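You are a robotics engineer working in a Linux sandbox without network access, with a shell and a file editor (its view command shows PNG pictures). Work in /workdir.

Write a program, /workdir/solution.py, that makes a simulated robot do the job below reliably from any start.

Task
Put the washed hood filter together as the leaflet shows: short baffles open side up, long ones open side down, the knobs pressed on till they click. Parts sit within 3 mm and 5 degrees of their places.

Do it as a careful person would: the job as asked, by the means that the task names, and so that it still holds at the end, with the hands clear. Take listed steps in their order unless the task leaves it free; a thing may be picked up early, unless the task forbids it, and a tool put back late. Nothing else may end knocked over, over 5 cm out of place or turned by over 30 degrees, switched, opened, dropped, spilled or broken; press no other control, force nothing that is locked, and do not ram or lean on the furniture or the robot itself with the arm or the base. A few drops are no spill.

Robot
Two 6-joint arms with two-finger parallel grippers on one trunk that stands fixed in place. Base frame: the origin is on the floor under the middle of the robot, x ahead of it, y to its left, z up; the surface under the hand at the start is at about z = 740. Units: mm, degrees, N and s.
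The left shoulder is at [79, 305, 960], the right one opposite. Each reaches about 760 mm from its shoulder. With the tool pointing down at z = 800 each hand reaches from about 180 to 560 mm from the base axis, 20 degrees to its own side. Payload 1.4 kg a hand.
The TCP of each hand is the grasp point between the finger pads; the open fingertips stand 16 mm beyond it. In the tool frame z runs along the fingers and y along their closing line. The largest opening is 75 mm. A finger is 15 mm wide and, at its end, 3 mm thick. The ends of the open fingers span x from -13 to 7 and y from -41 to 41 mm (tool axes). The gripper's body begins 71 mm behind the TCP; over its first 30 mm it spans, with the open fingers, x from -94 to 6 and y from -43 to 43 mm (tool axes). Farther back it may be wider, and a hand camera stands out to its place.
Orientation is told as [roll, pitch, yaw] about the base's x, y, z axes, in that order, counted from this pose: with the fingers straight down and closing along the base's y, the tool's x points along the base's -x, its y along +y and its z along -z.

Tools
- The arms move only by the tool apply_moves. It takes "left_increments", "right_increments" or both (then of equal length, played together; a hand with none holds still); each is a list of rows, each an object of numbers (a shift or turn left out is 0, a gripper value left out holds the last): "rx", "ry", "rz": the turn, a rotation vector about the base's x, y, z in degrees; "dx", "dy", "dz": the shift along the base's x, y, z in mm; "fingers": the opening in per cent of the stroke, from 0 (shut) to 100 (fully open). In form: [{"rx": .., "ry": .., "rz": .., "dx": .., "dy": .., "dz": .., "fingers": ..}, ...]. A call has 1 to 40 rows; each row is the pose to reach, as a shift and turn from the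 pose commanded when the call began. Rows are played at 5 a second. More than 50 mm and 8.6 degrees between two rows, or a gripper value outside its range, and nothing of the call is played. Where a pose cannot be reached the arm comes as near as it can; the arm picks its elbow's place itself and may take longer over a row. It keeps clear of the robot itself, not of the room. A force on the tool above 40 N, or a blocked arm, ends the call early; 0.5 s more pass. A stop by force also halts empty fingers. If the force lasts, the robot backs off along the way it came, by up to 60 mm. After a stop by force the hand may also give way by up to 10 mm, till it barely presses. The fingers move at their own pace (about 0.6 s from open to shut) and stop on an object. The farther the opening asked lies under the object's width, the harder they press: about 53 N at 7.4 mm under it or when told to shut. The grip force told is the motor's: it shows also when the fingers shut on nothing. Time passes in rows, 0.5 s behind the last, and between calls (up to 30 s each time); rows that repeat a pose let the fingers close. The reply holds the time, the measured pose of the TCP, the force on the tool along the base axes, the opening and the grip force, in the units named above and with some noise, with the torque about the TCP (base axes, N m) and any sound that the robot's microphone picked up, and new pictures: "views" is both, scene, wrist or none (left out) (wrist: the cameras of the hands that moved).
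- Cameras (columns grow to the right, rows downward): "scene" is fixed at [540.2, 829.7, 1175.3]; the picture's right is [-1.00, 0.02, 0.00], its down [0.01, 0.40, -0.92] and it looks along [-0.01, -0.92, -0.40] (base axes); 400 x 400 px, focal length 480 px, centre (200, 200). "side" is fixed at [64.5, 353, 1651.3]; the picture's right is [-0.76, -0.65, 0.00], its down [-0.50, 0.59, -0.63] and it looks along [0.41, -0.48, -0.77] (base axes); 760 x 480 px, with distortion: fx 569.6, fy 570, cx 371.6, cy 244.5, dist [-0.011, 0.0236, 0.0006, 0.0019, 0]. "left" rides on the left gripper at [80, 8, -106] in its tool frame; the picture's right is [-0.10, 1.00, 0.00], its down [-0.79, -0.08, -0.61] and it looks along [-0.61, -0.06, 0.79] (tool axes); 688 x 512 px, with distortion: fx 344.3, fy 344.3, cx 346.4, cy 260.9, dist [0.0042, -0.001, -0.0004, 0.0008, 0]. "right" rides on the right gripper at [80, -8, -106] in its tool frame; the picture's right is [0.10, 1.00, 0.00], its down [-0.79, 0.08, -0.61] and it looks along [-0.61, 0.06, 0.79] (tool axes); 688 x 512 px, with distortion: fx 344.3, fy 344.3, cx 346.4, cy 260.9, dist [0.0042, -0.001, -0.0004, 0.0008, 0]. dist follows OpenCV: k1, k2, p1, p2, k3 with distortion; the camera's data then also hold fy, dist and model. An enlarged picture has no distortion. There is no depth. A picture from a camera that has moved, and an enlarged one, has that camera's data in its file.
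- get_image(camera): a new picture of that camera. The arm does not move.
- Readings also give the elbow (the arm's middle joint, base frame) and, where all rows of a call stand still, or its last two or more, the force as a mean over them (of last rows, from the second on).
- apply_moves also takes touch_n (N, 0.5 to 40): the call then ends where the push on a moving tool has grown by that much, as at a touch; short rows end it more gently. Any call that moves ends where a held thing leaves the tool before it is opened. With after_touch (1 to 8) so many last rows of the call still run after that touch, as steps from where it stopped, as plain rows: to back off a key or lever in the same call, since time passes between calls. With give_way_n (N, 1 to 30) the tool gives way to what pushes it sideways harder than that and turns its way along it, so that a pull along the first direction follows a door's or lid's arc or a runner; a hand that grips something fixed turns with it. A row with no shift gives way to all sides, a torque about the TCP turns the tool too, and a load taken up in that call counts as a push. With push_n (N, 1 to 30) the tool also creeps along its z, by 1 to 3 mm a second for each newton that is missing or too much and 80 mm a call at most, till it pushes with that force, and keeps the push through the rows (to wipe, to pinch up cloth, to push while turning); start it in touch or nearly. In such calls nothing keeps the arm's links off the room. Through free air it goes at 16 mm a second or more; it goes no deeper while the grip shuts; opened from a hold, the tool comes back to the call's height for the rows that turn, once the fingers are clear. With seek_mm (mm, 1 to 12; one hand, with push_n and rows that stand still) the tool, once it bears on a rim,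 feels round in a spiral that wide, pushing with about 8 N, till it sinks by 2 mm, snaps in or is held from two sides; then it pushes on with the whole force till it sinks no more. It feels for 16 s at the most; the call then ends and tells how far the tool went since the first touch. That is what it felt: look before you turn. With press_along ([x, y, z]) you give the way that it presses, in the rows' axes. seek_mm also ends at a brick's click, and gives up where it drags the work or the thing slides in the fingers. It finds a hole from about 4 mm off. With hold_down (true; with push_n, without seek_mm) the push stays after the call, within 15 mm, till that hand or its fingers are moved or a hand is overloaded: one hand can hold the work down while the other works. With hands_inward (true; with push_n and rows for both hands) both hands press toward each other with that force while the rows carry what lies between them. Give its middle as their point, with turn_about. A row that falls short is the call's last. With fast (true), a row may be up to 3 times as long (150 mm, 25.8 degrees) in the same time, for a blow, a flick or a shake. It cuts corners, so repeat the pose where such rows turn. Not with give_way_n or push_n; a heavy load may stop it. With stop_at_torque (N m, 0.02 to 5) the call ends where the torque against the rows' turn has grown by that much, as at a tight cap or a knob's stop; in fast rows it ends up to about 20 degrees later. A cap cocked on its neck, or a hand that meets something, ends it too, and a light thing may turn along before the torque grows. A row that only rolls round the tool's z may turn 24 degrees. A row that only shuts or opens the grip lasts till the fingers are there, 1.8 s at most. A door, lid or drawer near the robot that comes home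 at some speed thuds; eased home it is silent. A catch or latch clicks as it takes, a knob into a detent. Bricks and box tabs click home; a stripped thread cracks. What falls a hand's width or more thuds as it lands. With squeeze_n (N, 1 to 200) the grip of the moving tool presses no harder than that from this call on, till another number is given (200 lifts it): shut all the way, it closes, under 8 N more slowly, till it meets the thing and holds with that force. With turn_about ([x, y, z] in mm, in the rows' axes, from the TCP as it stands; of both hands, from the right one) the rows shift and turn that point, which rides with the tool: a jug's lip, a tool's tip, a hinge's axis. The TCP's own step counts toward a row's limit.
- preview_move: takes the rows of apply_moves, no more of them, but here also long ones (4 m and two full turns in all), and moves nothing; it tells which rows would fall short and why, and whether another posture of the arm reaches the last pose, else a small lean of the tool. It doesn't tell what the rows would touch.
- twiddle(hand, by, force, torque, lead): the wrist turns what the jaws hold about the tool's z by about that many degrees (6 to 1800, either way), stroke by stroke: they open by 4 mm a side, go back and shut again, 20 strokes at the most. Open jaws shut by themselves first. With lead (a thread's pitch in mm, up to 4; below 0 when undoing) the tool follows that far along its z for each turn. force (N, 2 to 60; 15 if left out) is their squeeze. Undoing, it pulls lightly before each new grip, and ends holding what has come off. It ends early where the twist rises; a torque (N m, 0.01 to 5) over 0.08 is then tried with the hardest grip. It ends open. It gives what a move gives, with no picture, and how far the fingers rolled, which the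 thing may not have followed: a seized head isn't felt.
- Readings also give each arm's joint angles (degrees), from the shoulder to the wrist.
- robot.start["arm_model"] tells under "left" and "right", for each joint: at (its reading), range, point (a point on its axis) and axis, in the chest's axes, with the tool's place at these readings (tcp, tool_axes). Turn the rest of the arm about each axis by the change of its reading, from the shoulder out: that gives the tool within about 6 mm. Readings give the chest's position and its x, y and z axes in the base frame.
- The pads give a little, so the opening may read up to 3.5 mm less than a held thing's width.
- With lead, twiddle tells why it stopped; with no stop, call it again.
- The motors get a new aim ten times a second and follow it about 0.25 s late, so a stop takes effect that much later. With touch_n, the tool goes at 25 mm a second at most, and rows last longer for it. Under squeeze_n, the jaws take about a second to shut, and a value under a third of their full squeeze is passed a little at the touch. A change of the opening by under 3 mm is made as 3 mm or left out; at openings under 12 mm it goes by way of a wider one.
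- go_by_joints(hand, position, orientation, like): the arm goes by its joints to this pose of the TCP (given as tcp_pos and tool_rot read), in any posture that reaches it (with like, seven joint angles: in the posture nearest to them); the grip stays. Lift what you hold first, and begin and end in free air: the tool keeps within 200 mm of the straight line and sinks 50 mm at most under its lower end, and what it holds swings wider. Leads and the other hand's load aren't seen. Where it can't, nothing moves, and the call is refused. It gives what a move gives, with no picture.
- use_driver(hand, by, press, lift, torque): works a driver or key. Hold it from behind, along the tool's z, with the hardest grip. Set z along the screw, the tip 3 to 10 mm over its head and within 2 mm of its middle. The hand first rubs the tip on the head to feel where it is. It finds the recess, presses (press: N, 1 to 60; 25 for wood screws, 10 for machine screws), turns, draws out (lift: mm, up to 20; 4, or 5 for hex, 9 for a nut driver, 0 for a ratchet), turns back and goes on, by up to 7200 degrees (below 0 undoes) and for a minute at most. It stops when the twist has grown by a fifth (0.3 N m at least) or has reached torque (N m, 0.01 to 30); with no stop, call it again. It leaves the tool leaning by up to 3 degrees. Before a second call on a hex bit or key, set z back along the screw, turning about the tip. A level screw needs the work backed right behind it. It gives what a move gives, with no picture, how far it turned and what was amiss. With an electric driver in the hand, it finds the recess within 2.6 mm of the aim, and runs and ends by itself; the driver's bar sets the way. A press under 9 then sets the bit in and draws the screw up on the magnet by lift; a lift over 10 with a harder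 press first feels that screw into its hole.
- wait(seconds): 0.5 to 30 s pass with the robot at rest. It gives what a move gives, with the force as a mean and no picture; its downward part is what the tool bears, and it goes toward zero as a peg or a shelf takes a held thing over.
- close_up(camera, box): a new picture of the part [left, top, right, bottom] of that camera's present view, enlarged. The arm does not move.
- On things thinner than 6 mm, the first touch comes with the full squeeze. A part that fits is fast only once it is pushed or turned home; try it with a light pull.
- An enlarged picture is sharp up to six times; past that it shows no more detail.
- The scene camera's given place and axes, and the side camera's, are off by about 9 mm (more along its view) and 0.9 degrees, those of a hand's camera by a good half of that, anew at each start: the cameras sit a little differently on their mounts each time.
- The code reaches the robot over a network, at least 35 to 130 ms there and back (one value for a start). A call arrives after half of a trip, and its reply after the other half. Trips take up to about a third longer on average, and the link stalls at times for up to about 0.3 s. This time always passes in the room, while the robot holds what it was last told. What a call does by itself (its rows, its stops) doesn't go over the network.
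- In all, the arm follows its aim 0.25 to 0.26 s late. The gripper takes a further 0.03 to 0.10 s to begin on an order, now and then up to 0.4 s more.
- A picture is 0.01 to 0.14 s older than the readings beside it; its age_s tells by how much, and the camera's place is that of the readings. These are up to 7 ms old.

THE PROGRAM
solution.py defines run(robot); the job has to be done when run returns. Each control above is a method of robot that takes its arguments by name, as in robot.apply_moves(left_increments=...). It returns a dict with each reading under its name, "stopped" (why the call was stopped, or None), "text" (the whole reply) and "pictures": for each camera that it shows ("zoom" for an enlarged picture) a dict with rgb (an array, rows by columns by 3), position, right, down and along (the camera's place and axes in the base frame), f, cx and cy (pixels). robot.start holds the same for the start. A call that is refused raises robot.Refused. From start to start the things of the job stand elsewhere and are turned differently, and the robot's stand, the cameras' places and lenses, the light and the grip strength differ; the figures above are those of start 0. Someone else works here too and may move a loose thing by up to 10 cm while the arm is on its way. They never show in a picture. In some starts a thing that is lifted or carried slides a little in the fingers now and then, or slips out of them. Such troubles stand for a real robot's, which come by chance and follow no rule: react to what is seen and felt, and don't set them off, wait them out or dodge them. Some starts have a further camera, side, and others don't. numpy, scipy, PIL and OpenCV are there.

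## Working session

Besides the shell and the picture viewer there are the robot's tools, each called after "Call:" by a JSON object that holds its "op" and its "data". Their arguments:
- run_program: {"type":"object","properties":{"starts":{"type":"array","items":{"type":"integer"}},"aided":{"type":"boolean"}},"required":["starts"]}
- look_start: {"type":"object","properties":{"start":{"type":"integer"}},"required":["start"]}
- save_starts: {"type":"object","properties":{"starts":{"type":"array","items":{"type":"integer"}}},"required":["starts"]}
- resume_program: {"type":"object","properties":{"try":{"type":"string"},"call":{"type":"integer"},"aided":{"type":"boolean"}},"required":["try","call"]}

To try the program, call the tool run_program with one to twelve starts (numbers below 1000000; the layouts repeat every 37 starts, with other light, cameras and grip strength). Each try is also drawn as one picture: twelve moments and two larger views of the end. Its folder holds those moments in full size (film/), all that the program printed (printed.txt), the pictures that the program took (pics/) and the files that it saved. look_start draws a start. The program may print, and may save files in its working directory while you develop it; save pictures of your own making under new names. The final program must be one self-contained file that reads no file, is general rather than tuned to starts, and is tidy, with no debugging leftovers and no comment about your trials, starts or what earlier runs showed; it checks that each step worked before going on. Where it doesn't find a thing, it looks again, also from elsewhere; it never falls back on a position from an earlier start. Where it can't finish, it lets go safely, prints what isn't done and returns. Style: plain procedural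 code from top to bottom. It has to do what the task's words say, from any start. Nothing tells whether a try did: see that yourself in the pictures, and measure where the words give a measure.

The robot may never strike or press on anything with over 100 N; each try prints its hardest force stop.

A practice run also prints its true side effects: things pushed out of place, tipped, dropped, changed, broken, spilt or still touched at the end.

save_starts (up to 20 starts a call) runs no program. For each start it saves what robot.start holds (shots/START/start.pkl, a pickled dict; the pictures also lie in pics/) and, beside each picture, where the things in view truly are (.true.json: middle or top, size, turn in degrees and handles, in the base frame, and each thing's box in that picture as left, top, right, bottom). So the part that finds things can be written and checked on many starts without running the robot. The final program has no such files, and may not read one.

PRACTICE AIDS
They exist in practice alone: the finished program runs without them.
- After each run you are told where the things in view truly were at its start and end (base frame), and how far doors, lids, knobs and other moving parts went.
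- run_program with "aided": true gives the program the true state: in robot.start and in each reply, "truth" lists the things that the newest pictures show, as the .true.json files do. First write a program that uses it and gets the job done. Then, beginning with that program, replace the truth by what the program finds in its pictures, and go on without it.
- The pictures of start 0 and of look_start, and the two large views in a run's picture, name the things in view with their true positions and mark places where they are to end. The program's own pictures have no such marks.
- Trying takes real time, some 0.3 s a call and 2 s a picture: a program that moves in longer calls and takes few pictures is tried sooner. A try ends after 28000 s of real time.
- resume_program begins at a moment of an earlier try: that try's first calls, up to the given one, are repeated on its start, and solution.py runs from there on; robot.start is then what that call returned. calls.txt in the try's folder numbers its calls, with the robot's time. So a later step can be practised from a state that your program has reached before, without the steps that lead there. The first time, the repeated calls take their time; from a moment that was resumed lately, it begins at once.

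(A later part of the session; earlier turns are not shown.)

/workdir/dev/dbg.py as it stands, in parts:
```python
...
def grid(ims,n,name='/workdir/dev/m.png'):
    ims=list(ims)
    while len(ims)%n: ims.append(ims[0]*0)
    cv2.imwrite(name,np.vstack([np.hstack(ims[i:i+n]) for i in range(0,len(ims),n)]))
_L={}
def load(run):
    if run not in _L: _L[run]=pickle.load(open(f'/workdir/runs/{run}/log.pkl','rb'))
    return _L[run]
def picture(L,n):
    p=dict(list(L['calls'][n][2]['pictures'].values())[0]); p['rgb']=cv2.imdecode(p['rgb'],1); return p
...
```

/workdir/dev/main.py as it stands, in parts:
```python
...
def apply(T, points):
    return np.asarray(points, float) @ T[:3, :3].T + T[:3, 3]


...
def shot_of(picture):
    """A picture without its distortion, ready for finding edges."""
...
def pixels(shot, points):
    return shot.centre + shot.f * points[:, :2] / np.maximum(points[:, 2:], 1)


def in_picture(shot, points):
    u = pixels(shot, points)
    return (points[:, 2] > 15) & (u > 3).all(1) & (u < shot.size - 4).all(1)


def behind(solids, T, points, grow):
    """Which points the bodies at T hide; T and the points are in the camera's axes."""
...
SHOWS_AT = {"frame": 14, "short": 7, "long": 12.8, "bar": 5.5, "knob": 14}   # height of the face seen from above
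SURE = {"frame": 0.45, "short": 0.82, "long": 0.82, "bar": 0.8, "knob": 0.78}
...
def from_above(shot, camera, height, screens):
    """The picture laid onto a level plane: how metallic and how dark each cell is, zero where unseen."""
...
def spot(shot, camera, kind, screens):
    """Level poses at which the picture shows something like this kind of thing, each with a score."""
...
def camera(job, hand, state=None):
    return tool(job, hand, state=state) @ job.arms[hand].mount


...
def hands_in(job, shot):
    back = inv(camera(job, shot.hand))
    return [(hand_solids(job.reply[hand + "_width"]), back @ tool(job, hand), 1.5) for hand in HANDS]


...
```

```bash
cd /workdir; cat dev/wrap.py dev/extra.py dev/mk.sh dev/build.sh dev/dbg.py dev/tr.py dev/ed.py dev/t3.py dev/lay.py
```

```text
"""dev wrapper: logs calls, tracks and plans"""
import sys, pickle, time, traceback, numpy as np, cv2
np.set_printoptions(precision=1,suppress=True,linewidth=200)
class Proxy:
    def __init__(s,robot,log):
        s.r=robot; s.start=robot.start; s.Refused=robot.Refused; s.log=log; s.n=0; s.keep('start',{},robot.start)
    def keep(s,name,kw,r):
        d=dict(r); d['pictures']={c:{**p,'rgb':cv2.imencode('.png',p['rgb'],[cv2.IMWRITE_PNG_COMPRESSION,1])[1]} for c,p in (r.get('pictures') or {}).items() if c in('left','right','zoom')}
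        s.log['calls'].append((name,kw,d))
    def __getattr__(s,name):
        def f(**kw):
            t0=time.time(); r=getattr(s.r,name)(**kw); s.log.setdefault('dt',[]).append((name,time.time()-t0,r.get('t'))); s.n+=1; s.keep(name,kw,r)
            if r.get('stopped'): s.log['say'](f"   STOP {r['stopped']}")
            for l in r.get('text','').splitlines():
                if not l.startswith(('left_','right_','chest','t:','taken','left joints','right joints')) and l.strip(): s.log['say']('   TEXT '+l[:260]); continue
                if 'sound' in l.lower() or 'click' in l.lower() or 'thud' in l.lower(): s.log['say']('   HEARD '+l[:150])
            return r
        return f
def instrument(m,log,robot):
    say=log['say']; G={}
    def wrap(name,before=None,after=None):
        f=getattr(m,name,None)
        if f is None: return
        def g(*a,**k):
            if before: before(*a,**k)
            r=f(*a,**k)
            if after: after(r,*a,**k)
            return r
        setattr(m,name,g)
    nm=lambda job,t:f"{t.kind}{[i for i,x in enumerate(job.things) if x is t][0]}"
    wrap('begin',after=lambda r,*a:log.__setitem__('job',r))
    wrap('fit',after=lambda r,shot,form,T,prior,screens=():G.update(fit=(r,T,prior,screens)))
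    def tr(r,job,shot,thing,*a,**k):
        f,T,prior,scr=G['fit']; d=m.between(T,f.pose)
        log['tracks'].append(dict(call=robot.n,kind=thing.kind,name=nm(job,thing),T0=T,T=f.pose,score=f.score,ok=r,prior=prior,cov=f.covariance,held=thing.holder,hand=shot.hand,scr=[(s,p,g) for s,p,g in scr],world=m.where(job,thing),frame=job.frame.pose))
        if f.score>0 or thing is not job.frame: say(f"     #{len(log['tracks'])-1} {shot.hand[0]} {nm(job,thing)}{'*' if thing.holder else ''} {'ok' if r else 'NO'} {f.score:.2f} {d}")
    wrap('track',after=tr)
    def st(r,job,hand,T,*a,**k): say(f"    settle n={robot.n-G['n']} {m.between(T,m.tool(job,hand))[:3]@T[:3,:3].T}")
    wrap('settle',lambda *a,**k:G.update(n=robot.n),st)
    def gdesc(g): return f"g={g[:3,3]} z={g[:3,2]*10}"
    wrap('pick',lambda job,hand,t,g,*a:say(f" pick {hand} {nm(job,t)} at {t.pose[:3,3]} {gdesc(g)}"),lambda r,job,hand,*a:say(f"  picked {r} w={job.reply[hand+'_width']}"))
    def pa(r,job,hand,t,goal,*a):
        say(f"  put {r} "+(str((m.inv(job.frame.pose)@m.where(job,t))[:3,3]) if t.pose is not None else 'lost'))
    wrap('put',lambda job,hand,t,goal,*a:say(f" put {hand} {nm(job,t)} to {(m.inv(job.frame.pose)@goal)[:3,3]} {a}"),pa)
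    def lu(r,job,hand,t,goal,h,*a): say(f"   lined {r} "+str(m.between(m.raised(job.frame.pose@goal,h),m.where(job,t)))+" sd "+str(np.sqrt(np.diag(job.covariance)[t.slot])))
    wrap('line_up',after=lu)
    wrap('lower',after=lambda r,job,hand,t,T,*a:say(f"   lowered {r} {m.between(T,m.where(job,t))} F={job.reply[hand+'_wrist_force']}"))
    wrap('press',after=lambda r,job,hand,*a:say(f"   pressed {r} "+str((m.inv(job.frame.pose)@m.where(job,m.held_by(job,hand)))[:3,3] if m.held_by(job,hand) else '')+f" F={job.reply[hand+'_wrist_force']}"))
    wrap('drag',lambda job,t,p:say(f" drag {p.hand} {nm(job,t)} at {t.pose[:3,3]} by {p.pull} price {p.price:.1f}"))
    wrap('search',lambda job,t,near,*a:say(f" SEARCH {nm(job,t)} near {near}"),lambda r,job,t,*a:say(f"  found {r} {t.pose[:3,3] if r else ''}"))
    wrap('fill',lambda job,k,P,*a:say(f"FILL {k} {P[:3,3]} t={job.reply['t']:.0f}"),lambda r,*a:log['res'].append(bool(r)))
    wrap('survey',after=lambda r,job:say(f"SURVEY {r} "+' '.join(f"{t.kind[0]}{t.pose[:2,3].round()}" for t in m.known(job))))
def go(m,robot,entry=None):
    log=dict(calls=[],tracks=[],res=[]); out=open('trace.txt','w',buffering=1); t0=time.time()
    px=None
    log['say']=lambda s:print(f"{px.n if px else 0:4d} {s}",file=out)
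    px=Proxy(robot,log); instrument(m,log,px)
    try: (entry or m.run)(px)
    except Exception: log['say'](traceback.format_exc()); print(traceback.format_exc()[-600:])
    finally:
        print('res',''.join('+' if r else '-' for r in log['res']),'calls',px.n,'real',round(time.time()-t0),'in calls',round(sum(d[1] for d in log.get('dt',[]))),'cpu',round(time.process_time())); log.pop('say'); job=log.pop('job',None)
        if job is not None: job.robot=None; job.reply=None; log['job']=job
        pickle.dump(log,open('log.pkl','wb'))
_search=search
def search(job,thing,near):
    job.searches=getattr(job,'searches',0)+1
    if job.searches>8: raise SystemError('too many searches')
    thing.pose = thing.holder = thing.place = None
    points = [(x, y) for x in (330, 460, 590) for y in range(-480, 560, 170)]
    for point in [near[:2]] + sorted(points, key=lambda p: norm(p - near[:2]))[:2]:
        look_at(job, "left" if point[1] > 0 else "right", point, 300, [thing.kind])
        if thing.pose is not None:
            return True
    return False
import os
_n=int(os.getcwd().split('start')[-1]) if 'start' in os.getcwd() else 0
_fill=fill
def fill(job,kind,place):
    if 100<=_n<200 and kind in('short','long'): return True
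    return _fill(job,kind,place)
#!/bin/bash
# dev solution.py = main + wrapper
/workdir/dev/build.sh
{ cat /workdir/dev/main.py; cat <<'X'

_run = run
class _Mod:
    def __getattr__(s, k):
        try: return globals()[k]
        except KeyError: raise AttributeError(k)
    def __setattr__(s, k, v): globals()[k] = v
def run(robot):
    import sys; sys.path.insert(0, '/workdir/dev'); import wrap
    wrap.go(_Mod(), robot, _run)
X
cat /workdir/dev/extra.py 2>/dev/null; } > /workdir/solution.py
#!/bin/bash
cd /workdir/src; cat a_*.py b_*.py c_*.py d_*.py > /workdir/dev/main.py 2>/dev/null
import main as m, numpy as np, cv2, pickle, time
np.set_printoptions(precision=2,suppress=True,linewidth=170)
def draw(shot,items,scale=1,gamma=1):
    im=np.uint8(255*(shot.rgb[:,:,::-1]/255)**gamma); im=cv2.resize(im,None,fx=scale,fy=scale,interpolation=cv2.INTER_CUBIC)
    for form,T,scr,col in items:
        i=m.visible(shot,form,T,scr); u=m.pixels(shot,m.apply(T,form.points[i]))
        for q in (u+.5)*scale-.5: cv2.circle(im,(int(q[0]*16),int(q[1]*16)),9,col,-1,cv2.LINE_AA,4)
    return im
def grid(ims,n,name='/workdir/dev/m.png'):
    ims=list(ims)
    while len(ims)%n: ims.append(ims[0]*0)
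    cv2.imwrite(name,np.vstack([np.hstack(ims[i:i+n]) for i in range(0,len(ims),n)]))
_L={}
def load(run):
    if run not in _L: _L[run]=pickle.load(open(f'/workdir/runs/{run}/log.pkl','rb'))
    return _L[run]
def picture(L,n):
    p=dict(list(L['calls'][n][2]['pictures'].values())[0]); p['rgb']=cv2.imdecode(p['rgb'],1); return p
def show(run,ids,crop=None,scale=1,n=2,gamma=.8,both=True,flip=True):
    ims=[]
    for i in ids:
        r,i=i if isinstance(i,tuple) else (run,i)
        L=load(r); t=L['tracks'][i]; shot=m.shot_of(picture(L,t['call'])); items=[]
        for u in L['tracks']:
            if u['call']==t['call'] and (u is t or both and u['ok']): items.append((m.SHAPES[u['kind']],u['T'],u['scr'],(0,255,0) if u is t else (255,255,0)))
        im=draw(shot,items,scale,gamma)
        if crop: im=im[int(crop[1]*scale):int(crop[3]*scale),int(crop[0]*scale):int(crop[2]*scale)]
        if flip: im=im[::-1,::-1].copy()
        cv2.putText(im,f"#{i} {t['score']:.2f}",(5,18),0,.6,(0,255,255),2); ims.append(im)
    grid(ims,n)
def plot(x,y,title='',c=None,xl=None,yl=None,size=(240,200),line=False):
    x=np.array(x,float);y=np.array(y,float); W,H=size; im=np.full((H,W,3),255,np.uint8)
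    xl=xl or (x.min()-1e-6,x.max()+1e-6); yl=yl or (y.min()-1e-6,y.max()+1e-6)
    X=lambda v:int((v-xl[0])/(xl[1]-xl[0])*(W-10)+5); Y=lambda v:int(H-5-(v-yl[0])/(yl[1]-yl[0])*(H-10))
    cv2.line(im,(X(0),0),(X(0),H),(200,200,200)); cv2.line(im,(0,Y(0)),(W,Y(0)),(200,200,200)); cv2.rectangle(im,(0,0),(W-1,H-1),(0,0,0))
    c=np.zeros(len(x)) if c is None else (np.array(c)-np.min(c))/(np.ptp(c)+1e-9)
    for a,b,k in zip(x,y,c): cv2.circle(im,(X(a),Y(b)),2,(int(255*(1-k)),0,int(255*k)),-1)
    cv2.putText(im,title,(3,12),0,.4,(0,100,0),1); return im
def refit(run,ids,crop=None,scale=1,n=2,form=None):
    ims=[];L=load(run)
    for i in ids:
        t=L['tracks'][i]; shot=m.shot_of(picture(L,t['call'])); F=form or m.SHAPES[t['kind']]; f=m.fit(shot,F,t['T0'],t['prior'],t['scr'])
        im=draw(shot,[(F,f.pose,t['scr'],(0,255,0))],scale,.9); print(i,round(f.score,2),m.between(t['T0'],f.pose),np.sqrt(np.diag(t['prior'])))
        if crop: im=im[int(crop[1]*scale):int(crop[3]*scale),int(crop[0]*scale):int(crop[2]*scale)]
        im=im[::-1,::-1].copy(); cv2.putText(im,f"#{i} {f.score:.2f}",(5,18),0,.6,(0,255,255),2); ims.append(im)
    grid(ims,n)
from dbg import *
import sys
N={'frame':'filter frame','short':'short baffle','long':'long baffle','bar':'clamp bar','knob':'black snap knob'}
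H={'frame':19,'short':6.42,'long':6.4,'bar':18.15,'knob':9.9}
def truth(L,n,kind,near):
    for k in (n,n-1):
        c=[t for t in L['calls'][k][2].get('truth') or [] if t['name']==N[kind]]
        if c: return min(c,key=lambda t:m.norm(np.array(t['centre'])-near))
def rel(L,t):
    """estimate minus truth, both relative to the frame (base axes)"""
    cen=lambda T,k:m.apply(T,[0,0,H[k]])
    f=truth(L,t['call'],'frame',0)
    if f is None: return None
    off=cen(t['frame'],'frame')-f['centre']; e=cen(t['world'],t['kind'])-off
    g=truth(L,t['call'],t['kind'],e)
    return None if g is None else (e-g['centre'],g)
if __name__=='__main__':
    L=load(sys.argv[1])
    for i,t in enumerate(L['tracks']):
        if int(sys.argv[2])<=i<=int(sys.argv[3]) and t['kind']!='frame':
            r=rel(L,t)
            if r: print(i,t['name'],'*' if t['held'] else '',round(t['score'],2),r[0].round(1),r[1].get('tilt'),r[1].get('foot_top_z'))
A,B,C,D=['/workdir/src/'+x for x in('a_geometry.py','b_vision.py','c_motion.py','d_job.py')]
W='/workdir/dev/wrap.py'
def sub(f,a,b):
    s=open(f).read(); assert s.count(a)>=1,(f,a); open(f,'w').write(s.replace(a,b))
def cut(f,a,b,new):
    s=open(f).read(); i=s.index(a); j=s.index(b,i) if b else len(s); open(f,'w').write(s[:i]+new+s[j:])
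# planner dry run on true layouts
from dbg import *
import lay,sys
N={'frame':'filter frame','short':'short baffle','long':'long baffle','bar':'clamp bar','knob':'black snap knob'}
class R:
    def __init__(s,st): s.start=st
def setup(i):
    st=pickle.load(open(f'../shots/{i}/start.pkl','rb')); job=m.begin(R(st)); L=lay.layout(i); job.vacated=[]
    for kind in N:
        for th,t in zip([t for t in job.things if t.kind==kind],L[N[kind]]):
            th.pose=m.pose((*t['centre'][:2],744),(0,0,t['yaw']+(0 if kind=='bar' else 90)))
    return job
if __name__=='__main__':
  for i in map(int,sys.argv[1:]):
    job=setup(i); o=''; t0=time.time()
    for kind,places in m.PLACES.items():
        supply=np.mean([t.pose[:3,3] for t in m.known(job) if t.kind==kind],axis=0); o+=' | '
        for place in sorted(places,key=lambda P:-m.norm((job.frame.pose@P)[:3,3]-supply)):
            th=min([t for t in job.things if t.kind==kind and t.place is None],key=lambda t:t.pose[0,3]); o+=' '
            if kind=='bar': job.vacated.append(th.pose)
            for k in range(4):
                p=m.route(job,th,th.pose,place)
                if p.price>8 and kind in('short','long') and not m.covers(job.frame,th.pose[:3,3]):
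                    d=m.drag_plan(job,th,place)
                    if d.price<p.price: th.pose=m.pose(d.pull)@th.pose; o+=f'd{m.norm(d.pull):.0f}'; continue
                o+=f'{p.hand[0].upper()}{p.price:.0f}'
                if p.price==np.inf or p.final: break
                th.pose=p.goal
            th.pose=job.frame.pose@place; th.place=place
    print(i,o,round(time.time()-t0))
import json,glob,pickle,os,numpy as np
def layout(s):
    th={}
    for f in glob.glob(f'/workdir/shots/{s}/pics/*.true.json'):
        for t in json.load(open(f))['things']: th[(t['name'],tuple(t['centre']))]=t
    out={}
    for k,t in th.items(): out.setdefault(k[0],[]).append(t)
    return out
if __name__=='__main__':
    for s in range(20):
        L=layout(s); g=lambda n:sorted((int(t['centre'][0]),int(t['centre'][1]),int(t['yaw'])) for t in L.get(n,[]))
        k=sorted(g('black snap knob'),key=lambda a:a[1])
        print(s,'F',g('filter frame')[0],'S',g('short baffle')[0],g('short baffle')[-1][:2],'L',g('long baffle')[0],g('long baffle')[-1][:2],'B',g('clamp bar')[0],'K',k[0][:2],k[-1][:2])
```

View /workdir/start0/pics/000_side.png

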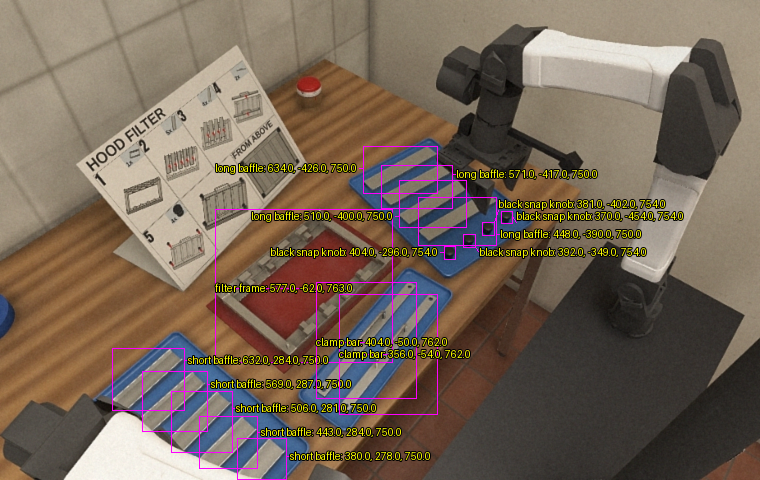

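```bash
cd /workdir/runs/010_start124; n=$(grep -n "FILL knob" trace.txt | head -1 | cut -d: -f1); tail -n +$n trace.txt | grep -v "frame0 ok" | cut -c1-190 | head -150
```

```text
  82 FILL knob [ 88.7 132.2  28.2] t=130
  82  pick right knob12 at [ 314.4 -438.   743.9] g=[-2.3  0.6 20.6] z=[ 3.3 -0.9 -9.4]
  85      #83 r knob12 ok 0.68 [ 2.4 -0.3 -2.9 -0.  -0.1  0. ]
  86     settle n=1 [-0.8 -1.2  0.2]
  87      #85 r knob12 ok 0.72 [ 2.4 -0.1 -1.7 -0.  -0.   0. ]
  90     settle n=3 [ 0.  -0.3  0. ]
  91   picked True w=20.5
  91  put right knob12 to [-177.3  -48.9   -0.2] (False,)
  93      #87 r knob12* ok 0.61 [ 1.1 -0.3  0.  -0.8  0.5 -0. ]
  95     settle n=2 [-0.6  0.5  0.6]
  96      #89 r knob12* ok 0.61 [ 0.5 -0.1 -0.4 -0.2 -0.   0. ]
  96    lined True [0.5 0.8 2.6 0.1 0.1 0.1] sd [0.7 0.2 0.6 0.6 0.5 0.1]
  97    lowered True [ 0.  -1.3  0.2 -0.2  0.  -0.1] F=[-2.2, -1.9, 2.1]
 100      #91 r knob12 ok 0.69 [ 2.2 -0.3 -2.9  0.8 -0.2 -0. ]
 100   put True [-177.3  -48.2   -1.2]
 100  pick right knob13 at [ 323.4 -384.9  743.9] g=[-2.3 -0.6 20.6] z=[ 3.3  0.9 -9.4]
 102      #93 r knob13 ok 0.70 [ 2.9  0.8 -1.3  0.   0.   0. ]
 105     settle n=3 [ 1.  -0.6  0.6]
 106      #95 r knob13 ok 0.71 [ 2.2  1.  -1.1  0.   0.1  0. ]
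 108     settle n=2 [-0.8  0.4 -0.3]
 109   picked True w=20.5
 109  put right knob13 to [-223.8  -44.6   -0.6] (False,)
 111      #97 r knob13* ok 0.60 [-0.3  0.3  0.3  0.7  0.5  0. ]
 113     settle n=2 [-0.   0.4 -0.9]
 114      #99 r knob13* ok 0.63 [-0.2  0.   0.1  0.3 -0.2 -0. ]
 114    lined True [-0.2  0.4  1.3  0.  -0.1  0.1] sd [0.7 0.3 0.6 0.6 0.5 0.1]
 115    lowered True [-2.  -0.5 -0.2 -0.1  0.3 -0.1] F=[-0.7, -0.6, 1.5]
 118      #101 r knob13 ok 0.69 [-0.8  0.3 -2.4  0.4  0.2  0. ]
 118   put True [-225.1  -45.2   -2. ]
 118  pick left knob13 at [307.5 -54.7 742.7] g=[-0.9  3.4 20.1] z=[ 1.3 -4.8 -8.7]
 121      #103 l knob13 ok 0.69 [-2.2 -2.7  0.6  0.3  0.4  0. ]
 122     settle n=1 [0.1 0.  1.2]
 123      #105 l knob13 ok 0.69 [ 0.4 -1.  -0.6  1.   0.2 -0.1]
 125     settle n=2 [0.4 0.4 0. ]
 126   picked True w=20.5
 126  put left knob13 to [ 88.7 132.2  28.2] (True,)
 128      #107 l knob13* ok 0.60 [-0.1  1.1  2.  -0.2  0.1 -0. ]
 130     settle n=2 [ 0.3  0.1 -0.3]
 131      #109 l knob13* ok 0.53 [-0.2  0.9  0.5  0.   0.4 -0. ]
 131    lined True [-0.8 -0.   2.  -0.   0.1 -0.3] sd [0.2 0.7 0.4 0.5 0.6 0.1]
 133    lowered True [ 0.7 -1.9  0.3 -0.4 -0.2  0.1] F=[4.3, -2.0, 1.1]
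 134    STOP stopped in row 15 (left hand): it sank and bears again, or is held from two sides; the commanded pose is now the measured one
 134    TEXT the left tool went since the first touch: [-0.3, -0.4, -7.0]
 134    TEXT heard: snap
 134    TEXT stopped in row 15 (left hand): it sank and bears again, or is held from two sides; the commanded pose is now the measured one
 134    pressed False [ 90.3 131.6  29.1] F=[-0.9, -1.0, 0.4]
 136      #110 l frame0 NO 0.34 [-0.2 -1.2 -1.4 -0.1  0.2  0. ]
 136      #111 l knob13* ok 0.57 [-0.3  2.   1.3 -1.7 -0.9  0. ]
 137      #112 l frame0 NO 0.34 [-0.  -1.3 -1.2 -0.2  0.2  0. ]
 137      #113 l knob13* ok 0.58 [-0.3  1.1  0.8 -1.1  0.4  0. ]
 138      #114 l frame0 NO 0.34 [ 0.1 -1.4 -1.2 -0.2  0.1  0.1]
 138      #115 l knob13* ok 0.58 [-0.1  0.5  0.3 -0.2 -0.   0.1]
 139      #116 l frame0 NO 0.34 [ 0.3 -1.5 -1.1 -0.3  0.1  0.1]
 139      #117 l knob13* ok 0.59 [-0.   0.4  0.2  0.1 -0.3  0. ]
 140      #118 l frame0 NO 0.34 [ 0.6 -1.4 -1.2 -0.6 -0.1  0.1]
 140      #119 l knob13* ok 0.58 [-0.   0.1  0.1 -0.2 -0.   0.1]
 140    lined False [ -0.1   9.6 -10.2  -1.1  -0.5   0.2] sd [6.  1.3 3.  2.1 6.1 1.8]
 141    lowered True [-1.9 11.5 -5.5  2.7  0.4  0.1] F=[-6.1, 1.8, -0.8]
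 142    TEXT the left tool went since the first touch: [1.2, -0.4, -0.3]
 142    pressed False [ 79.1 137.3  28.9] F=[-5.8, 1.6, 9.4]
 144      #120 l frame0 NO 0.23 [-0.4 -1.  -1.6  0.3  0.4  0.1]
 144      #121 l knob13* ok 0.63 [ 0.1 -0.5  0.2 -2.3 -0.5  0.3]
 145      #122 l frame0 NO 0.22 [-0.7 -1.  -1.4  0.3  0.2  0.2]
 145      #123 l knob13* ok 0.64 [ 0.1 -0.3 -0.1 -0.3 -0.3  0.1]
 146      #124 l frame0 NO 0.22 [-0.7 -0.9 -1.4  0.4  0.3  0.2]
 146      #125 l knob13* ok 0.65 [ 0.  -0.   0.  -0.1  0.2  0.3]
 147      #126 l frame0 NO 0.22 [-0.8 -0.8 -1.3  0.2  0.2  0. ]
 147      #127 l knob13* ok 0.64 [-0.  -0.1 -0.1  0.   0.2  0.4]
 148      #128 l frame0 NO 0.22 [-0.6 -0.9 -1.7  0.3  0.2  0. ]
 148      #129 l knob13* ok 0.65 [ 0.  -0.  -0.  -0.1 -0.2  0.5]
 148    lined False [ -0.8   9.9 -11.8  -0.4  -0.2   1.2] sd [6.  1.3 3.1 2.1 6.1 2.1]
 149    lowered True [-0.7  9.6 -7.2  2.   0.4  1.1] F=[-11.1, 3.0, 7.5]
 150    TEXT the left tool went since the first touch: [0.5, -0.2, -0.1]
 150    pressed False [ 78.9 137.3  29. ] F=[-6.3, 2.0, 9.5]
 152      #130 l frame0 NO 0.34 [-1.2  1.7  0.1  0.4  0.8  0.6]
 152      #131 l knob13* ok 0.64 [ 0.1 -0.3  0.1 -1.7 -0.6 -0.4]
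 153      #132 l frame0 NO 0.34 [-1.4  1.6 -0.1  0.3  0.7  0.5]
 153      #133 l knob13* ok 0.65 [-0.  -0.   0.  -0.3  0.1 -0.3]
 154      #134 l frame0 NO 0.32 [-1.2  1.6 -0.3  0.3  0.7  0.3]
 154      #135 l knob13* ok 0.64 [ 0.  -0.2 -0.1 -0.  -0.2 -0.3]
 155      #136 l frame0 NO 0.33 [-1.3  1.5 -0.2  0.3  0.7  0.4]
 155      #137 l knob13* ok 0.64 [-0.  -0.1 -0.  -0.2  0.5 -0.4]
 156      #138 l frame0 NO 0.33 [-1.2  1.8  0.1  0.4  0.7  0.6]
 156      #139 l knob13* ok 0.65 [ 0.  -0.1 -0.   0.  -0.4 -0.2]
 156    lined False [ -2.9  10.9 -12.3  -0.3   0.    0.2] sd [6.  1.3 3.1 2.1 6.1 2.1]
 157    lowered True [ -3.8  28.5 -24.6   6.4   1.2   0.6] F=[1.8, -0.7, 21.5]
 158    TEXT left hand out of reach, approached as far as the arm can: row 15 (row 15: the arm can't take that pose from this posture; short by 0.0 mm and 0.0 degrees)
 158    TEXT the left tool went since the first touch: [-1.7, 0.7, 0.0]
 158    pressed False [ 77.3 139.2  28.9] F=[1.1, -1.9, 10.7]
 159    STOP stopped in row 4 (left hand): the arm was blocked (hand on something outside); the commanded pose is now the measured one
 159    TEXT stops so far: 1
 159    TEXT stopped in row 4 (left hand): the arm was blocked (hand on something outside); the commanded pose is now the measured one
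 160      #140 l frame0 NO 0.38 [-1.3  1.5  4.   0.7  0.3  1.4]
 160      #141 l knob13* ok 0.64 [ 0.6 -1.2 -0.4 -2.4 -1.4 -0.5]
 161      #142 l frame0 NO 0.40 [2.1 0.6 2.1 0.3 0.3 1.7]
 161      #143 l knob13* ok 0.64 [ 0.1 -1.5 -1.1 -0.8  0.3 -0.5]
 162      #144 l frame0 NO 0.39 [ 2.3  0.9  2.8  0.2 -0.   1.4]
 162      #145 l knob13* ok 0.66 [ 0.2 -1.  -0.6 -0.8  0.  -0.2]
 163      #146 l frame0 NO 0.39 [ 2.6  1.1  2.9  0.2 -0.1  1.3]
 163      #147 l knob13* ok 0.66 [ 0.1 -0.7 -0.4 -0.7 -0.1 -0.2]
 164      #148 l frame0 NO 0.38 [2.9 1.  2.8 0.1 0.  1.1]
 164      #149 l knob13* ok 0.67 [ 0.1 -0.5 -0.3 -0.5  0.1 -0.4]
 164    lined False [ 1.1  8.1 -6.  -2.3 -0.1  0.6] sd [6.  1.3 3.1 2.1 6.1 2.1]
 165    STOP stopped in row 5 (left hand): the arm was blocked (hand on something outside); the commanded pose is now the measured one
 165    TEXT stops so far: 2
 165    TEXT stopped in row 5 (left hand): the arm was blocked (hand on something outside); the commanded pose is now the measured one
 165    lowered False [  3.4 -10.5  29.2  -7.8  -1.1   0.4] F=[-8.9, 1.9, -4.2]
 166    TEXT the left tool went since the first touch: [1.4, -0.5, -0.1]
 166    TEXT stops so far: 2
 166    pressed False [ 82.7 136.9  29.1] F=[1.7, -1.6, 6.1]
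 167    TEXT stops so far: 2
 168      #150 l frame0 NO 0.29 [ 7.3  9.4 -0.1  0.1 -0.1  0.9]
 168      #151 l knob13* ok 0.66 [-0.   0.5  0.2  1.4  0.2 -0.2]
 169      #152 l frame0 NO 0.29 [ 7.   9.4  0.1  0.2 -0.1  0.9]
 169      #153 l knob13* ok 0.66 [-0.1  0.4  0.2  0.3 -0.1 -0.2]
 170      #154 l frame0 NO 0.29 [ 7.2  9.4 -0.   0.1 -0.   0.9]
 170      #155 l knob13* ok 0.66 [-0.   0.2  0.2  0.1  0.  -0.2]
 171      #156 l frame0 NO 0.30 [ 8.4  9.2 -1.2  0.3 -0.1  1.1]
 171      #157 l knob13* ok 0.66 [-0.   0.1  0.1  0.2  0.1 -0.2]
 172      #158 l frame0 NO 0.29 [ 8.   9.3 -0.8  0.3 -0.1  1. ]
 172      #159 l knob13* ok 0.66 [-0.   0.1  0.1  0.  -0.  -0.1]
 172    lined False [ -4.   20.7 -22.    1.9   0.6   0.9] sd [6.  1.3 3.1 2.1 6.1 2.1]
 173    TEXT stops so far: 2
 173    lowered True [ -3.8  16.1 -13.6   1.3   0.5   0.8] F=[-1.2, 0.2, 19.0]
 174    TEXT left hand out of reach, approached as far as the arm can: row 15 (row 15: the arm can't take that pose from this posture; short by 0.0 mm and 0.0 degrees)
 174    TEXT the left tool went since the first touch: [-1.5, 0.6, 0.0]
 174    TEXT stops so far: 2
 174    pressed False [ 75.9 139.1  27.8] F=[1.5, -0.9, 11.0]
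 175    STOP stopped in row 3 (left hand): the arm was blocked (hand on something outside); the commanded pose is now the measured one
 175    TEXT stops so far: 3
 175    TEXT stopped in row 3 (left hand): the arm was blocked (hand on something outside); the commanded pose is now the measured one
 176    TEXT stops so far: 3
 177    TEXT stops so far: 3
 178      #160 l frame0 NO 0.07 [ 0.7  0.3  0.6 -0.1  0.1  0.6]
 178      #161 l knob13 NO 0.15 [ 3.7  3.1 -1.8  0.1  0.   0.4]
 178  SEARCH knob13 near [610.7 140.5 772. ]
 179    TEXT stops so far: 3
 180      #162 l frame0 NO 0.21 [ 0.1  2.1 -1.4  0.4  0.7  0. ]
 181    TEXT stops so far: 3
 182      #163 l frame0 NO 0.23 [-0.2  1.9 -2.   0.5  0.1 -0.3]
 183    TEXT stops so far: 3
 184      #164 l frame0 NO 0.34 [3.2 5.2 2.1 0.9 0.1 2.6]
 184      #165 l knob13 ok 0.57 [-9.7 -2.4  4.6 -0.  -0.4 -0.1]
 184   found True [624.8 151.1 744. ]
 184   put False [103.4 141.9   0.3]
 184  pick left knob13 at [624.8 151.1 744. ] g=[-3.4 -3.4 19. ] z=[ 4.9  4.9 -7.2]
 185    TEXT stops so far: 3
 186      #166 l frame0 NO 0.36 [ 9.8  7.7  1.7 -0.3 -1.2  1.9]
 186      #167 l knob13 NO 0.00 [0. 0. 0. 0. 0. 0.]
 186  SEARCH knob13 near [624.8 151.1 744. ]
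```

```bash
cd /workdir/runs/010_start3; n=$(grep -n "FILL knob" trace.txt | head -1 | cut -d: -f1); tail -n +$n trace.txt | grep -v "frame0 ok" | cut -c1-220 | head -70; cd /workdir/dev; python lay.py
```

```text
 345 FILL knob [ 88.7 132.2  28.2] t=484
 345  pick right knob12 at [ 369.1 -365.7  744. ] g=[-2.4  0.  20.6] z=[ 3.4 -0.  -9.4]
 348      #242 r knob12 ok 0.68 [ 2.7  0.5  0.1 -0.   0.1  0. ]
 349     settle n=1 [ 0.8 -0.6  0.4]
 350      #244 r knob12 ok 0.73 [ 0.1  0.5  0.2 -0.1  0.1  0. ]
 351     settle n=1 [-0.1  0.6  0.9]
 352   picked True w=20.4
 352  put right knob12 to [-207.   -32.7   -0.5] (False,)
 354      #246 r knob12* ok 0.58 [ 2.3  0.3 -2.  -0.7  3.4  0. ]
 356     settle n=2 [ 0.3 -0.7  0.2]
 357      #248 r knob12* ok 0.60 [-1.8 -0.2  1.7  0.2 -1.2  0. ]
 357    lined True [-0.7 -0.5  3.1 -0.  -0.5 -0.2] sd [0.7 0.2 0.5 0.6 0.5 0.1]
 358    lowered True [-1.6  0.6  0.2  0.2  0.   0.2] F=[-1.1, -1.2, 1.2]
 361      #250 r knob12 ok 0.71 [-0.8  0.4 -0.7  0.4  0.9  0. ]
 361   put True [-207.9  -33.2   -1.1]
 361  pick left knob12 at [363.2  16.6 743.3] g=[ 0.   4.3 19.5] z=[-0.  -6.2 -7.9]
 364      #252 l knob12 ok 0.68 [-6.1 -1.4  2.3  0.4  0.3  0. ]
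 367     settle n=3 [ 0.  -0.4 -0.4]
 368      #254 l knob12 ok 0.69 [ 2.6 -0.   0.3  0.   0.2 -0.2]
 369     settle n=1 [-0.4 -0.2  0.9]
 370   picked True w=20.4
 370  put left knob12 to [ 88.7 132.2  28.2] (True,)
 372      #256 l knob12* ok 0.68 [-0.3 -0.  -0.1  1.4 -0.2  0. ]
 374     settle n=2 [ 0.8 -0.3 -0.6]
 375      #258 l knob12* ok 0.65 [ 0.   0.2 -0.   0.5 -0.1  0. ]
 377     settle n=2 [ 0.1 -0.6  0.4]
 378      #260 l knob12* ok 0.65 [-0.1 -0.1 -0.1  0.2  0.5  0. ]
 378    lined True [-0.7 -0.4  0.5  0.1 -0.  -0.1] sd [0.1 0.6 0.2 0.4 0.4 0.1]
 379    lowered True [ 0.4 -1.9  1.8 -0.5 -0.  -0. ] F=[-4.3, 1.5, 1.9]
 380    TEXT the left tool went since the first touch: [0.1, -0.1, -0.8]
 380    pressed False [ 90.8 132.5  35.9] F=[-0.5, -0.9, 9.4]
 381    TEXT heard: snap
 382      #262 l knob12* ok 0.60 [-0.1  0.8  0.   1.3  0.6  0. ]
 384     settle n=2 [  1.   -0.4 -12.2]
 385      #264 l knob12* ok 0.61 [-0.   1.   0.2  0.6  0.3  0. ]
 387     settle n=2 [  0.8   0.  -12.2]
 388      #266 l knob12* ok 0.58 [0.  0.7 0.2 0.4 0.1 0. ]
 390     settle n=2 [ -3.2   1.9 -12.1]
 391      #268 l knob12* ok 0.58 [-0.   0.5  0.2  0.3  0.   0. ]
 393     settle n=2 [ -5.6   1.9 -11.4]
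 394      #270 l knob12* ok 0.61 [-0.  -0.1 -0.1  0.4  0.1  0. ]
 396     settle n=2 [ -7.1   2.  -12. ]
 396    lined True [  0.    8.1 -12.2   2.    0.1   0.3] sd [0.1 0.5 0.2 0.3 0.3 0.3]
 397    lowered True [-0.2  8.3 -5.9  1.9  0.1  0.1] F=[6.4, -0.9, -4.3]
 398    TEXT the left tool went since the first touch: [1.0, -0.2, -0.6]
 398    pressed False [ 83.1 134.3  28. ] F=[0.5, -1.6, 10.9]
 400      #272 l knob12* ok 0.61 [ 0.1  0.3  0.2  0.9 -0.6  0. ]
 402     settle n=2 [ -5.8   0.2 -13.3]
 403      #274 l knob12* ok 0.58 [ 0.1  0.4  0.1  0.4 -0.1  0. ]
 405     settle n=2 [ -5.9  -0.1 -12.9]
 406      #276 l knob12* ok 0.60 [ 0.  -0.1 -0.   0.4 -0.1  0. ]
 408     settle n=2 [ -5.7   0.1 -12.5]
 409      #278 l knob12* ok 0.56 [-0.  -0.2 -0.1  0.4 -0.1  0. ]
 411     settle n=2 [ -6.    0.4 -12.3]
 412      #280 l knob12* ok 0.59 [ 0.1  0.4  0.1  0.1 -0.   0. ]
 414     settle n=2 [ -6.5   0.4 -11.6]
 414    lined True [ -1.4   6.9 -11.8   1.6   0.2  -0.1] sd [0.1 0.4 0.1 0.3 0.3 0.4]
 415    lowered True [-1.6  7.  -7.1  1.7  0.2 -0.1] F=[-4.8, -1.3, -1.4]
 416    TEXT the left tool went since the first touch: [0.9, -0.1, -0.5]
 416    pressed False [ 82.  132.3  27.7] F=[-5.3, -1.2, 9.6]
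 418      #282 l knob12* ok 0.54 [ 0.1  0.4  0.2  1.1 -0.5  0.1]
 420     settle n=2 [ -8.1  -0.1 -13.1]
 421      #284 l knob12* ok 0.59 [ 0.1  0.5  0.2  0.1 -0.3  0. ]
 423     settle n=2 [ -8.1  -0.2 -12.4]
 424      #286 l knob12* ok 0.55 [ 0.   0.2 -0.   0.1  0.2  0. ]
 426     settle n=2 [ -8.   -0.  -12.3]
 427      #288 l knob12* ok 0.61 [ 0.1  0.3  0.1  0.  -0.4  0. ]
 429     settle n=2 [ -7.6   0.3 -12. ]
 430      #290 l knob12* ok 0.58 [ 0.1  0.3  0.1  0.2 -0.2  0. ]
 432     settle n=2 [ -7.2   0.4 -11.6]
0 F (577, -62, -90) S (380, 278, 2) (632, 284) L (448, -390, -13) (634, -426) B (356, -54, -85) K (370, -454) (404, -296)
1 F (614, -60, -90) S (424, 283, -2) (675, 268) L (488, -382, -2) (677, -381) B (405, -47, -92) K (424, -460) (427, -298)
2 F (538, 91, -91) S (341, 449, 4) (592, 460) L (453, -269, -3) (642, -272) B (308, 133, -89) K (387, -345) (393, -183)
3 F (562, 50, -90) S (363, 388, 3) (615, 395) L (446, -302, -14) (631, -342) B (357, 83, -90) K (367, -364) (404, -206)
4 F (525, -35, -90) S (390, 302, 4) (642, 313) L (424, -375, -5) (613, -385) B (299, -54, -88) K (355, -449) (368, -287)
5 F (598, 8, -89) S (445, 352, 1) (697, 354) L (446, -359, -16) (630, -403) B (364, 35, -84) K (365, -419) (407, -262)
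6 F (531, 44, -87) S (336, 425, -5) (587, 398) L (370, -307, -4) (559, -312) B (317, 57, -89) K (303, -383) (311, -221)
7 F (592, 51, -101) S (386, 398, 6) (637, 420) L (433, -319, 2) (621, -304) B (350, 39, -88) K (374, -401) (365, -240)
8 F (570, 47, -89) S (362, 387, -3) (613, 371) L (435, -305, -7) (623, -322) B (357, 33, -90) K (363, -377) (381, -216)
9 F (564, 42, -90) S (485, 417, -3) (737, 400) L (461, -301, -13) (647, -335) B (350, 74, -91) K (384, -365) (417, -207)
10 F (548, 40, -91) S (378, 388, 1) (630, 388) L (381, -295, 0) (570, -288) B (299, 59, -94) K (319, -375) (316, -213)
11 F (604, 31, -86) S (370, 383, 0) (622, 377) L (461, -280, 2) (649, -264) B (340, 47, -89) K (403, -362) (393, -201)
12 F (548, 109, -91) S (363, 441, 1) (615, 440) L (388, -248, -6) (576, -261) B (307, 118, -85) K (318, -322) (332, -160)
13 F (526, 11, -86) S (349, 329, 10) (598, 368) L (396, -365, -9) (584, -388) B (307, 10, -91) K (323, -435) (346, -274)
14 F (623, 96, -89) S (423, 432, 12) (670, 480) L (504, -270, 2) (692, -257) B (394, 121, -88) K (445, -353) (437, -191)
15 F (524, 114, -88) S (335, 435, 5) (586, 452) L (387, -265, 9) (572, -227) B (297, 115, -90) K (339, -354) (310, -194)
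16 F (537, -51, -88) S (346, 271, 6) (597, 293) L (422, -378, -1) (611, -375) B (315, -60, -94) K (359, -456) (360, -294)
17 F (526, 146, -89) S (335, 474, 10) (584, 512) L (410, -203, -3) (599, -204) B (294, 144, -92) K (345, -280) (349, -118)
18 F (587, 82, -104) S (361, 430, 4) (612, 445) L (463, -235, -5) (652, -244) B (343, 92, -92) K (395, -310) (405, -148)
19 F (562, 0, -90) S (440, 368, -3) (691, 350) L (440, -364, -7) (628, -380) B (352, 4, -89) K (369, -436) (386, -275)
```

```bash
cd /workdir/dev; cat ../runs/010_start4/trace.txt | head -20; python - <<'E'
from dbg import *
ims=[]
L=load('010_start4')
for n,(name,kw,r) in enumerate(L['calls']):
    if name=='get_image' and len(ims)<2: ims.append(picture(L,n)['rgb'][::-1,::-1,::-1])
L=load('010_start121')
k=[n for n,(name,kw,r) in enumerate(L['calls']) if name=='get_image']
for n in (k[2],k[8]): ims.append(picture(L,n)['rgb'][::-1,::-1,::-1])
grid(ims,2)
E
head -60 ../runs/010_start121/trace.txt | cut -c1-200 | grep -v "ok 0"
```

```text
  10 SURVEY False 
   7      #4 l knob12 NO 0.41 [ 2.6 -0.9 -2.1  0.  -0.   0.1]
   7      #5 l knob12 NO 0.33 [ 1.9  1.2 -1.7 -0.  -0.1  0.1]
  13      #17 l short5 NO 0.55 [ 2.  -0.4 -7.1 -0.8 -0.2  0.9]
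  24      #30 r short5 NO 0.51 [  4.3 -11.1   6.1   0.9  -0.1   1. ]
  26  SEARCH short5 near [480.6 388.2 744. ]
  31   found True [636.3 384.6 743.9]
  31  SEARCH bar11 near [352.1  55.  744. ]
  37   found False 
  37  SEARCH knob15 near [ 319.3 -320.9  744. ]
```

View /workdir/dev/m.png

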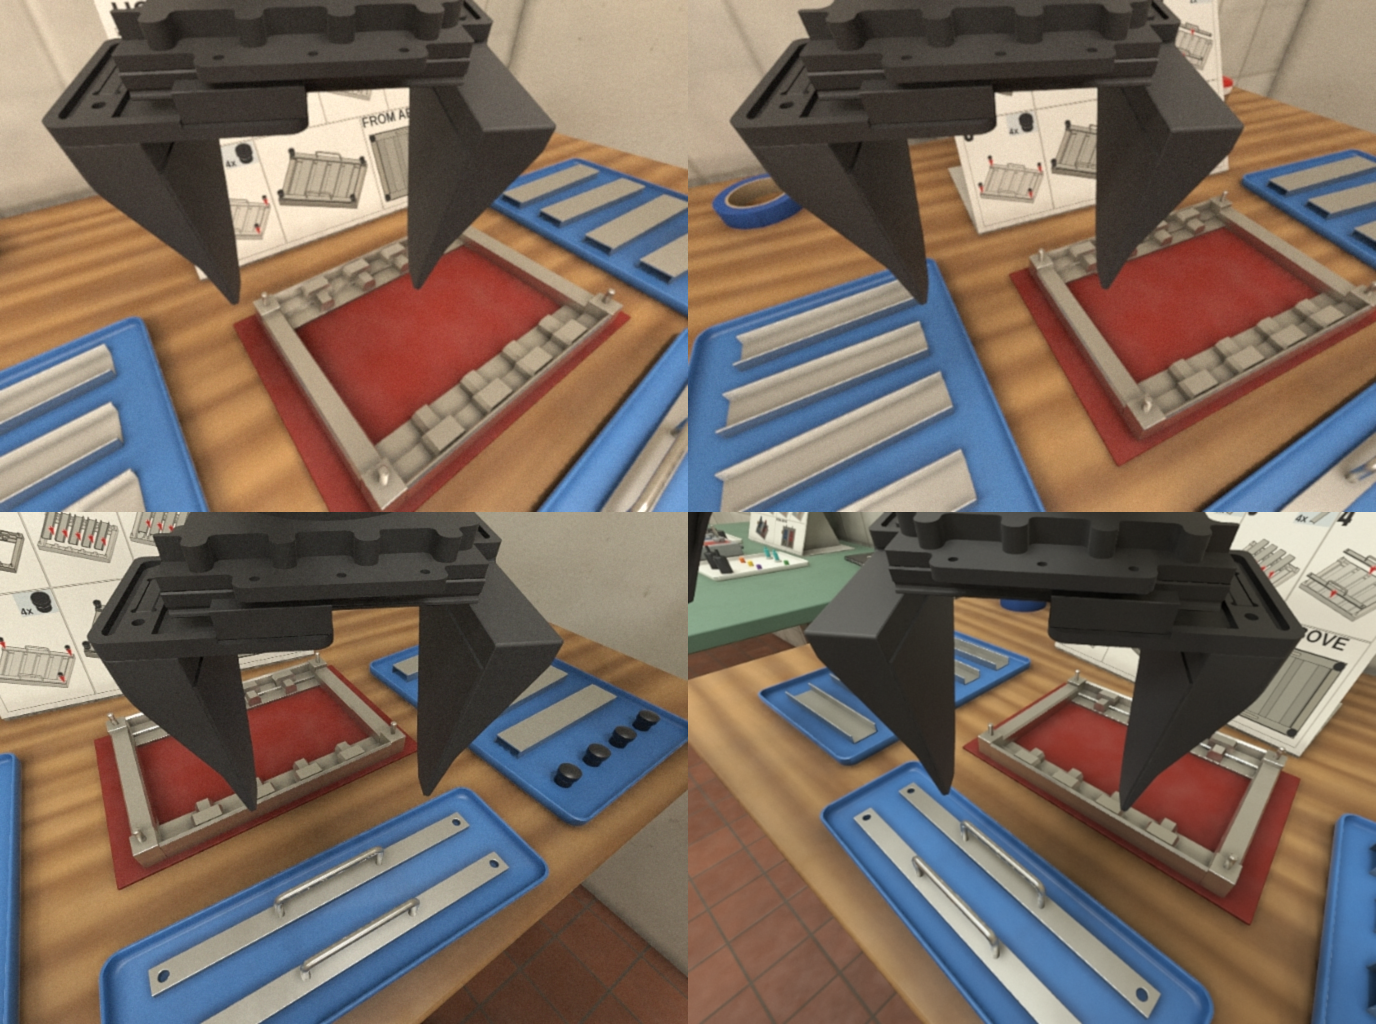

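```bash
cd /workdir/dev; cat >> dbg.py <<'E'
def at(run,n):
    L=load(run); job=L['job']; k=n
    while 'left_tcp_pos' not in L['calls'][k][2]: k-=1
    job.reply=L['calls'][k][2]; shot=m.shot_of(picture(L,n)); shot.hand=L['calls'][n][1]['camera']
    return job,shot
def photos(run): return [n for n,c in enumerate(load(run)['calls']) if c[0]=='get_image']
E
python - <<'E'
from dbg import *
import glob,os
# colour of gripper vs metal
for run in sorted(os.path.basename(p) for p in glob.glob('../runs/0[01]*') if os.path.exists(p+'/log.pkl') and p[-13:].find('00')<0 or '010' in p or '008' in p or '007' in p):
    L=load(run)
    if 'job' not in L: continue
    out=[]
    for hand in m.HANDS:
        g=[];k=[]
        for t in L['tracks']:
            if t['hand']==hand and t['ok'] and t['kind'] in('frame','long') and len(g)<5:
                p=picture(L,t['call']); shot=m.shot_of(p)
                g.append(np.median(shot.rgb[400:500,250:430].reshape(-1,3),0))
                pts=np.array([(x,y,18.3) for x in range(-70,71,10) for y in(-132,132)]) if t['kind']=='frame' else np.array([(x,0,12.8) for x in range(-80,81,10)])
                P=m.apply(t['T'],pts); ok=m.in_picture(shot,P)
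                for s,pl,gr in t['scr']: ok&=~m.behind(s,pl,P,gr)
                u=m.pixels(shot,P[ok]).astype(int)
                if len(u): k.append(np.median(shot.rgb[u[:,1],u[:,0]],0))
        if k: g=np.median(g,0);k=np.median(k,0); out.append(f"{hand[0]} grip {g} {g/g[1]} metal {k/k[1]} ratio {k/k[1]/(g/g[1])}")
    print(run,'\n   '.join(out))
    _=__import__('dbg')._L.clear()
E
```

```text
007_start3 l grip [50. 45. 42.] [1.11 1.   0.93] metal [1.08 1.   0.87] ratio [0.97 1.   0.93]
   r grip [50. 45. 41.] [1.11 1.   0.91] metal [1.05 1.   0.9 ] ratio [0.94 1.   0.99]
007_start5 l grip [81. 69. 61.] [1.17 1.   0.88] metal [1.12 1.   0.87] ratio [0.96 1.   0.98]
   r grip [55. 46. 40.] [1.2  1.   0.87] metal [1.12 1.   0.87] ratio [0.94 1.   1.  ]
008_start10 l grip [54. 51. 44.] [1.06 1.   0.86] metal [1.09 1.   0.82] ratio [1.03 1.   0.95]
   r grip [60. 57. 49.] [1.05 1.   0.86] metal [1.05 1.   0.83] ratio [1.   1.   0.97]
008_start2 l grip [43. 41. 36.] [1.05 1.   0.88] metal [1.07 1.   0.8 ] ratio [1.02 1.   0.91]
   r grip [72. 66. 57.] [1.09 1.   0.86] metal [1.08 1.   0.83] ratio [0.99 1.   0.96]
008_start3 l grip [50. 45. 42.] [1.11 1.   0.93] metal [1.08 1.   0.86] ratio [0.97 1.   0.92]
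   r grip [57. 54. 47.] [1.06 1.   0.87] metal [1.03 1.   0.89] ratio [0.97 1.   1.03]
008_start6 l grip [57. 53. 51.] [1.08 1.   0.96] metal [1.06 1.   0.91] ratio [0.98 1.   0.95]
   r grip [45. 42. 40.] [1.07 1.   0.95] metal [1.06 1.   0.92] ratio [0.99 1.   0.97]
010_start113 l grip [54. 52. 51.] [1.04 1.   0.98] metal [1.04 1.   0.92] ratio [1.   1.   0.94]
   r grip [53. 50. 46.] [1.06 1.   0.92] metal [1.07 1.   0.89] ratio [1.01 1.   0.97]
010_start117 l grip [48. 44. 39.] [1.09 1.   0.89] metal [1.1  1.   0.84] ratio [1.01 1.   0.95]
   r grip [50. 46. 42.] [1.09 1.   0.91] metal [1.09 1.   0.86] ratio [1.   1.   0.94]
010_start121 l grip [51. 49. 44.] [1.04 1.   0.9 ] metal [1.06 1.   0.84] ratio [1.02 1.   0.93]
   r grip [53. 51. 47.] [1.04 1.   0.92] metal [1.03 1.   0.87] ratio [0.99 1.   0.94]
010_start123 l grip [49. 45. 41.] [1.09 1.   0.91] metal [1.07 1.   0.84] ratio [0.98 1.   0.92]
   r grip [46. 43. 38.] [1.07 1.   0.88] metal [1.07 1.   0.87] ratio [1.   1.   0.98]
010_start124 l grip [48. 46. 41.] [1.04 1.   0.89] metal [1.06 1.   0.86] ratio [1.02 1.   0.97]
   r grip [52. 50. 45.] [1.04 1.   0.9 ] metal [1.03 1.   0.87] ratio [0.99 1.   0.96]
010_start3 l grip [55. 50. 46.] [1.1  1.   0.92] metal [1.08 1.   0.86] ratio [0.98 1.   0.94]
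   r grip [54. 51. 45.] [1.06 1.   0.88] metal [1.07 1.   0.89] ratio [1.01 1.   1.01]
010_start4 
010_start8 l grip [53. 47. 42.] [1.13 1.   0.89] metal [1.09 1.   0.84] ratio [0.97 1.   0.94]
   r grip [56. 52. 48.] [1.08 1.   0.92] metal [1.06 1.   0.87] ratio [0.98 1.   0.95]
```

```bash
cd /workdir/dev; python - <<'E'
from dbg import *
ims=[]
for run,ns,kind in(('010_start4',[2],'frame'),('010_start121',[33,35,37],'bar')):
  for n in ns:
    job,shot=at(run,n); cam=m.camera(job,shot.hand); scr=m.hands_in(job,shot)
    m.SURE[kind]=0.3
    print(run,n,[(round(float(s),2),T[:2,3].tolist()) for s,k,T in m.spot(shot,cam,kind,scr)][:5], cam[:3,3])
    metal,dark=m.from_above(shot,cam,744+m.SHOWS_AT[kind],scr)
    a=cv2.resize(shot.rgb[::-1,::-1,::-1],(344,256)); b=np.uint8(127+127*metal[::-1,::-1])[8:,100:444]
    ims.append(np.vstack([a,cv2.cvtColor(b,cv2.COLOR_GRAY2BGR)]))
grid(ims,4)
E
```

```text
010_start4 2 [(0.41, [542.5, -55.0]), (0.34, [542.5, -90.0]), (0.31, [530.0, -12.5])] [ 371.65  149.22 1004.09]
010_start121 33 [(0.7, [350.0, 52.5]), (0.67, [307.5, 55.0]), (0.65, [472.5, 25.0]), (0.61, [305.0, 20.0]), (0.57, [355.0, 85.0])] [ 258.42  146.45 1025.08]
010_start121 35 [(0.81, [355.0, 52.5]), (0.66, [305.0, 55.0]), (0.62, [472.5, 25.0]), (0.58, [300.0, 15.0]), (0.55, [475.0, 50.0])] [ 243.51  130.9  1025.71]
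010_start121 37 [(0.73, [475.0, 47.5]), (0.65, [610.0, 170.0]), (0.54, [542.5, 172.5]), (0.54, [570.0, 65.0]), (0.53, [570.0, 30.0])] [318.17 136.12 997.55]
```

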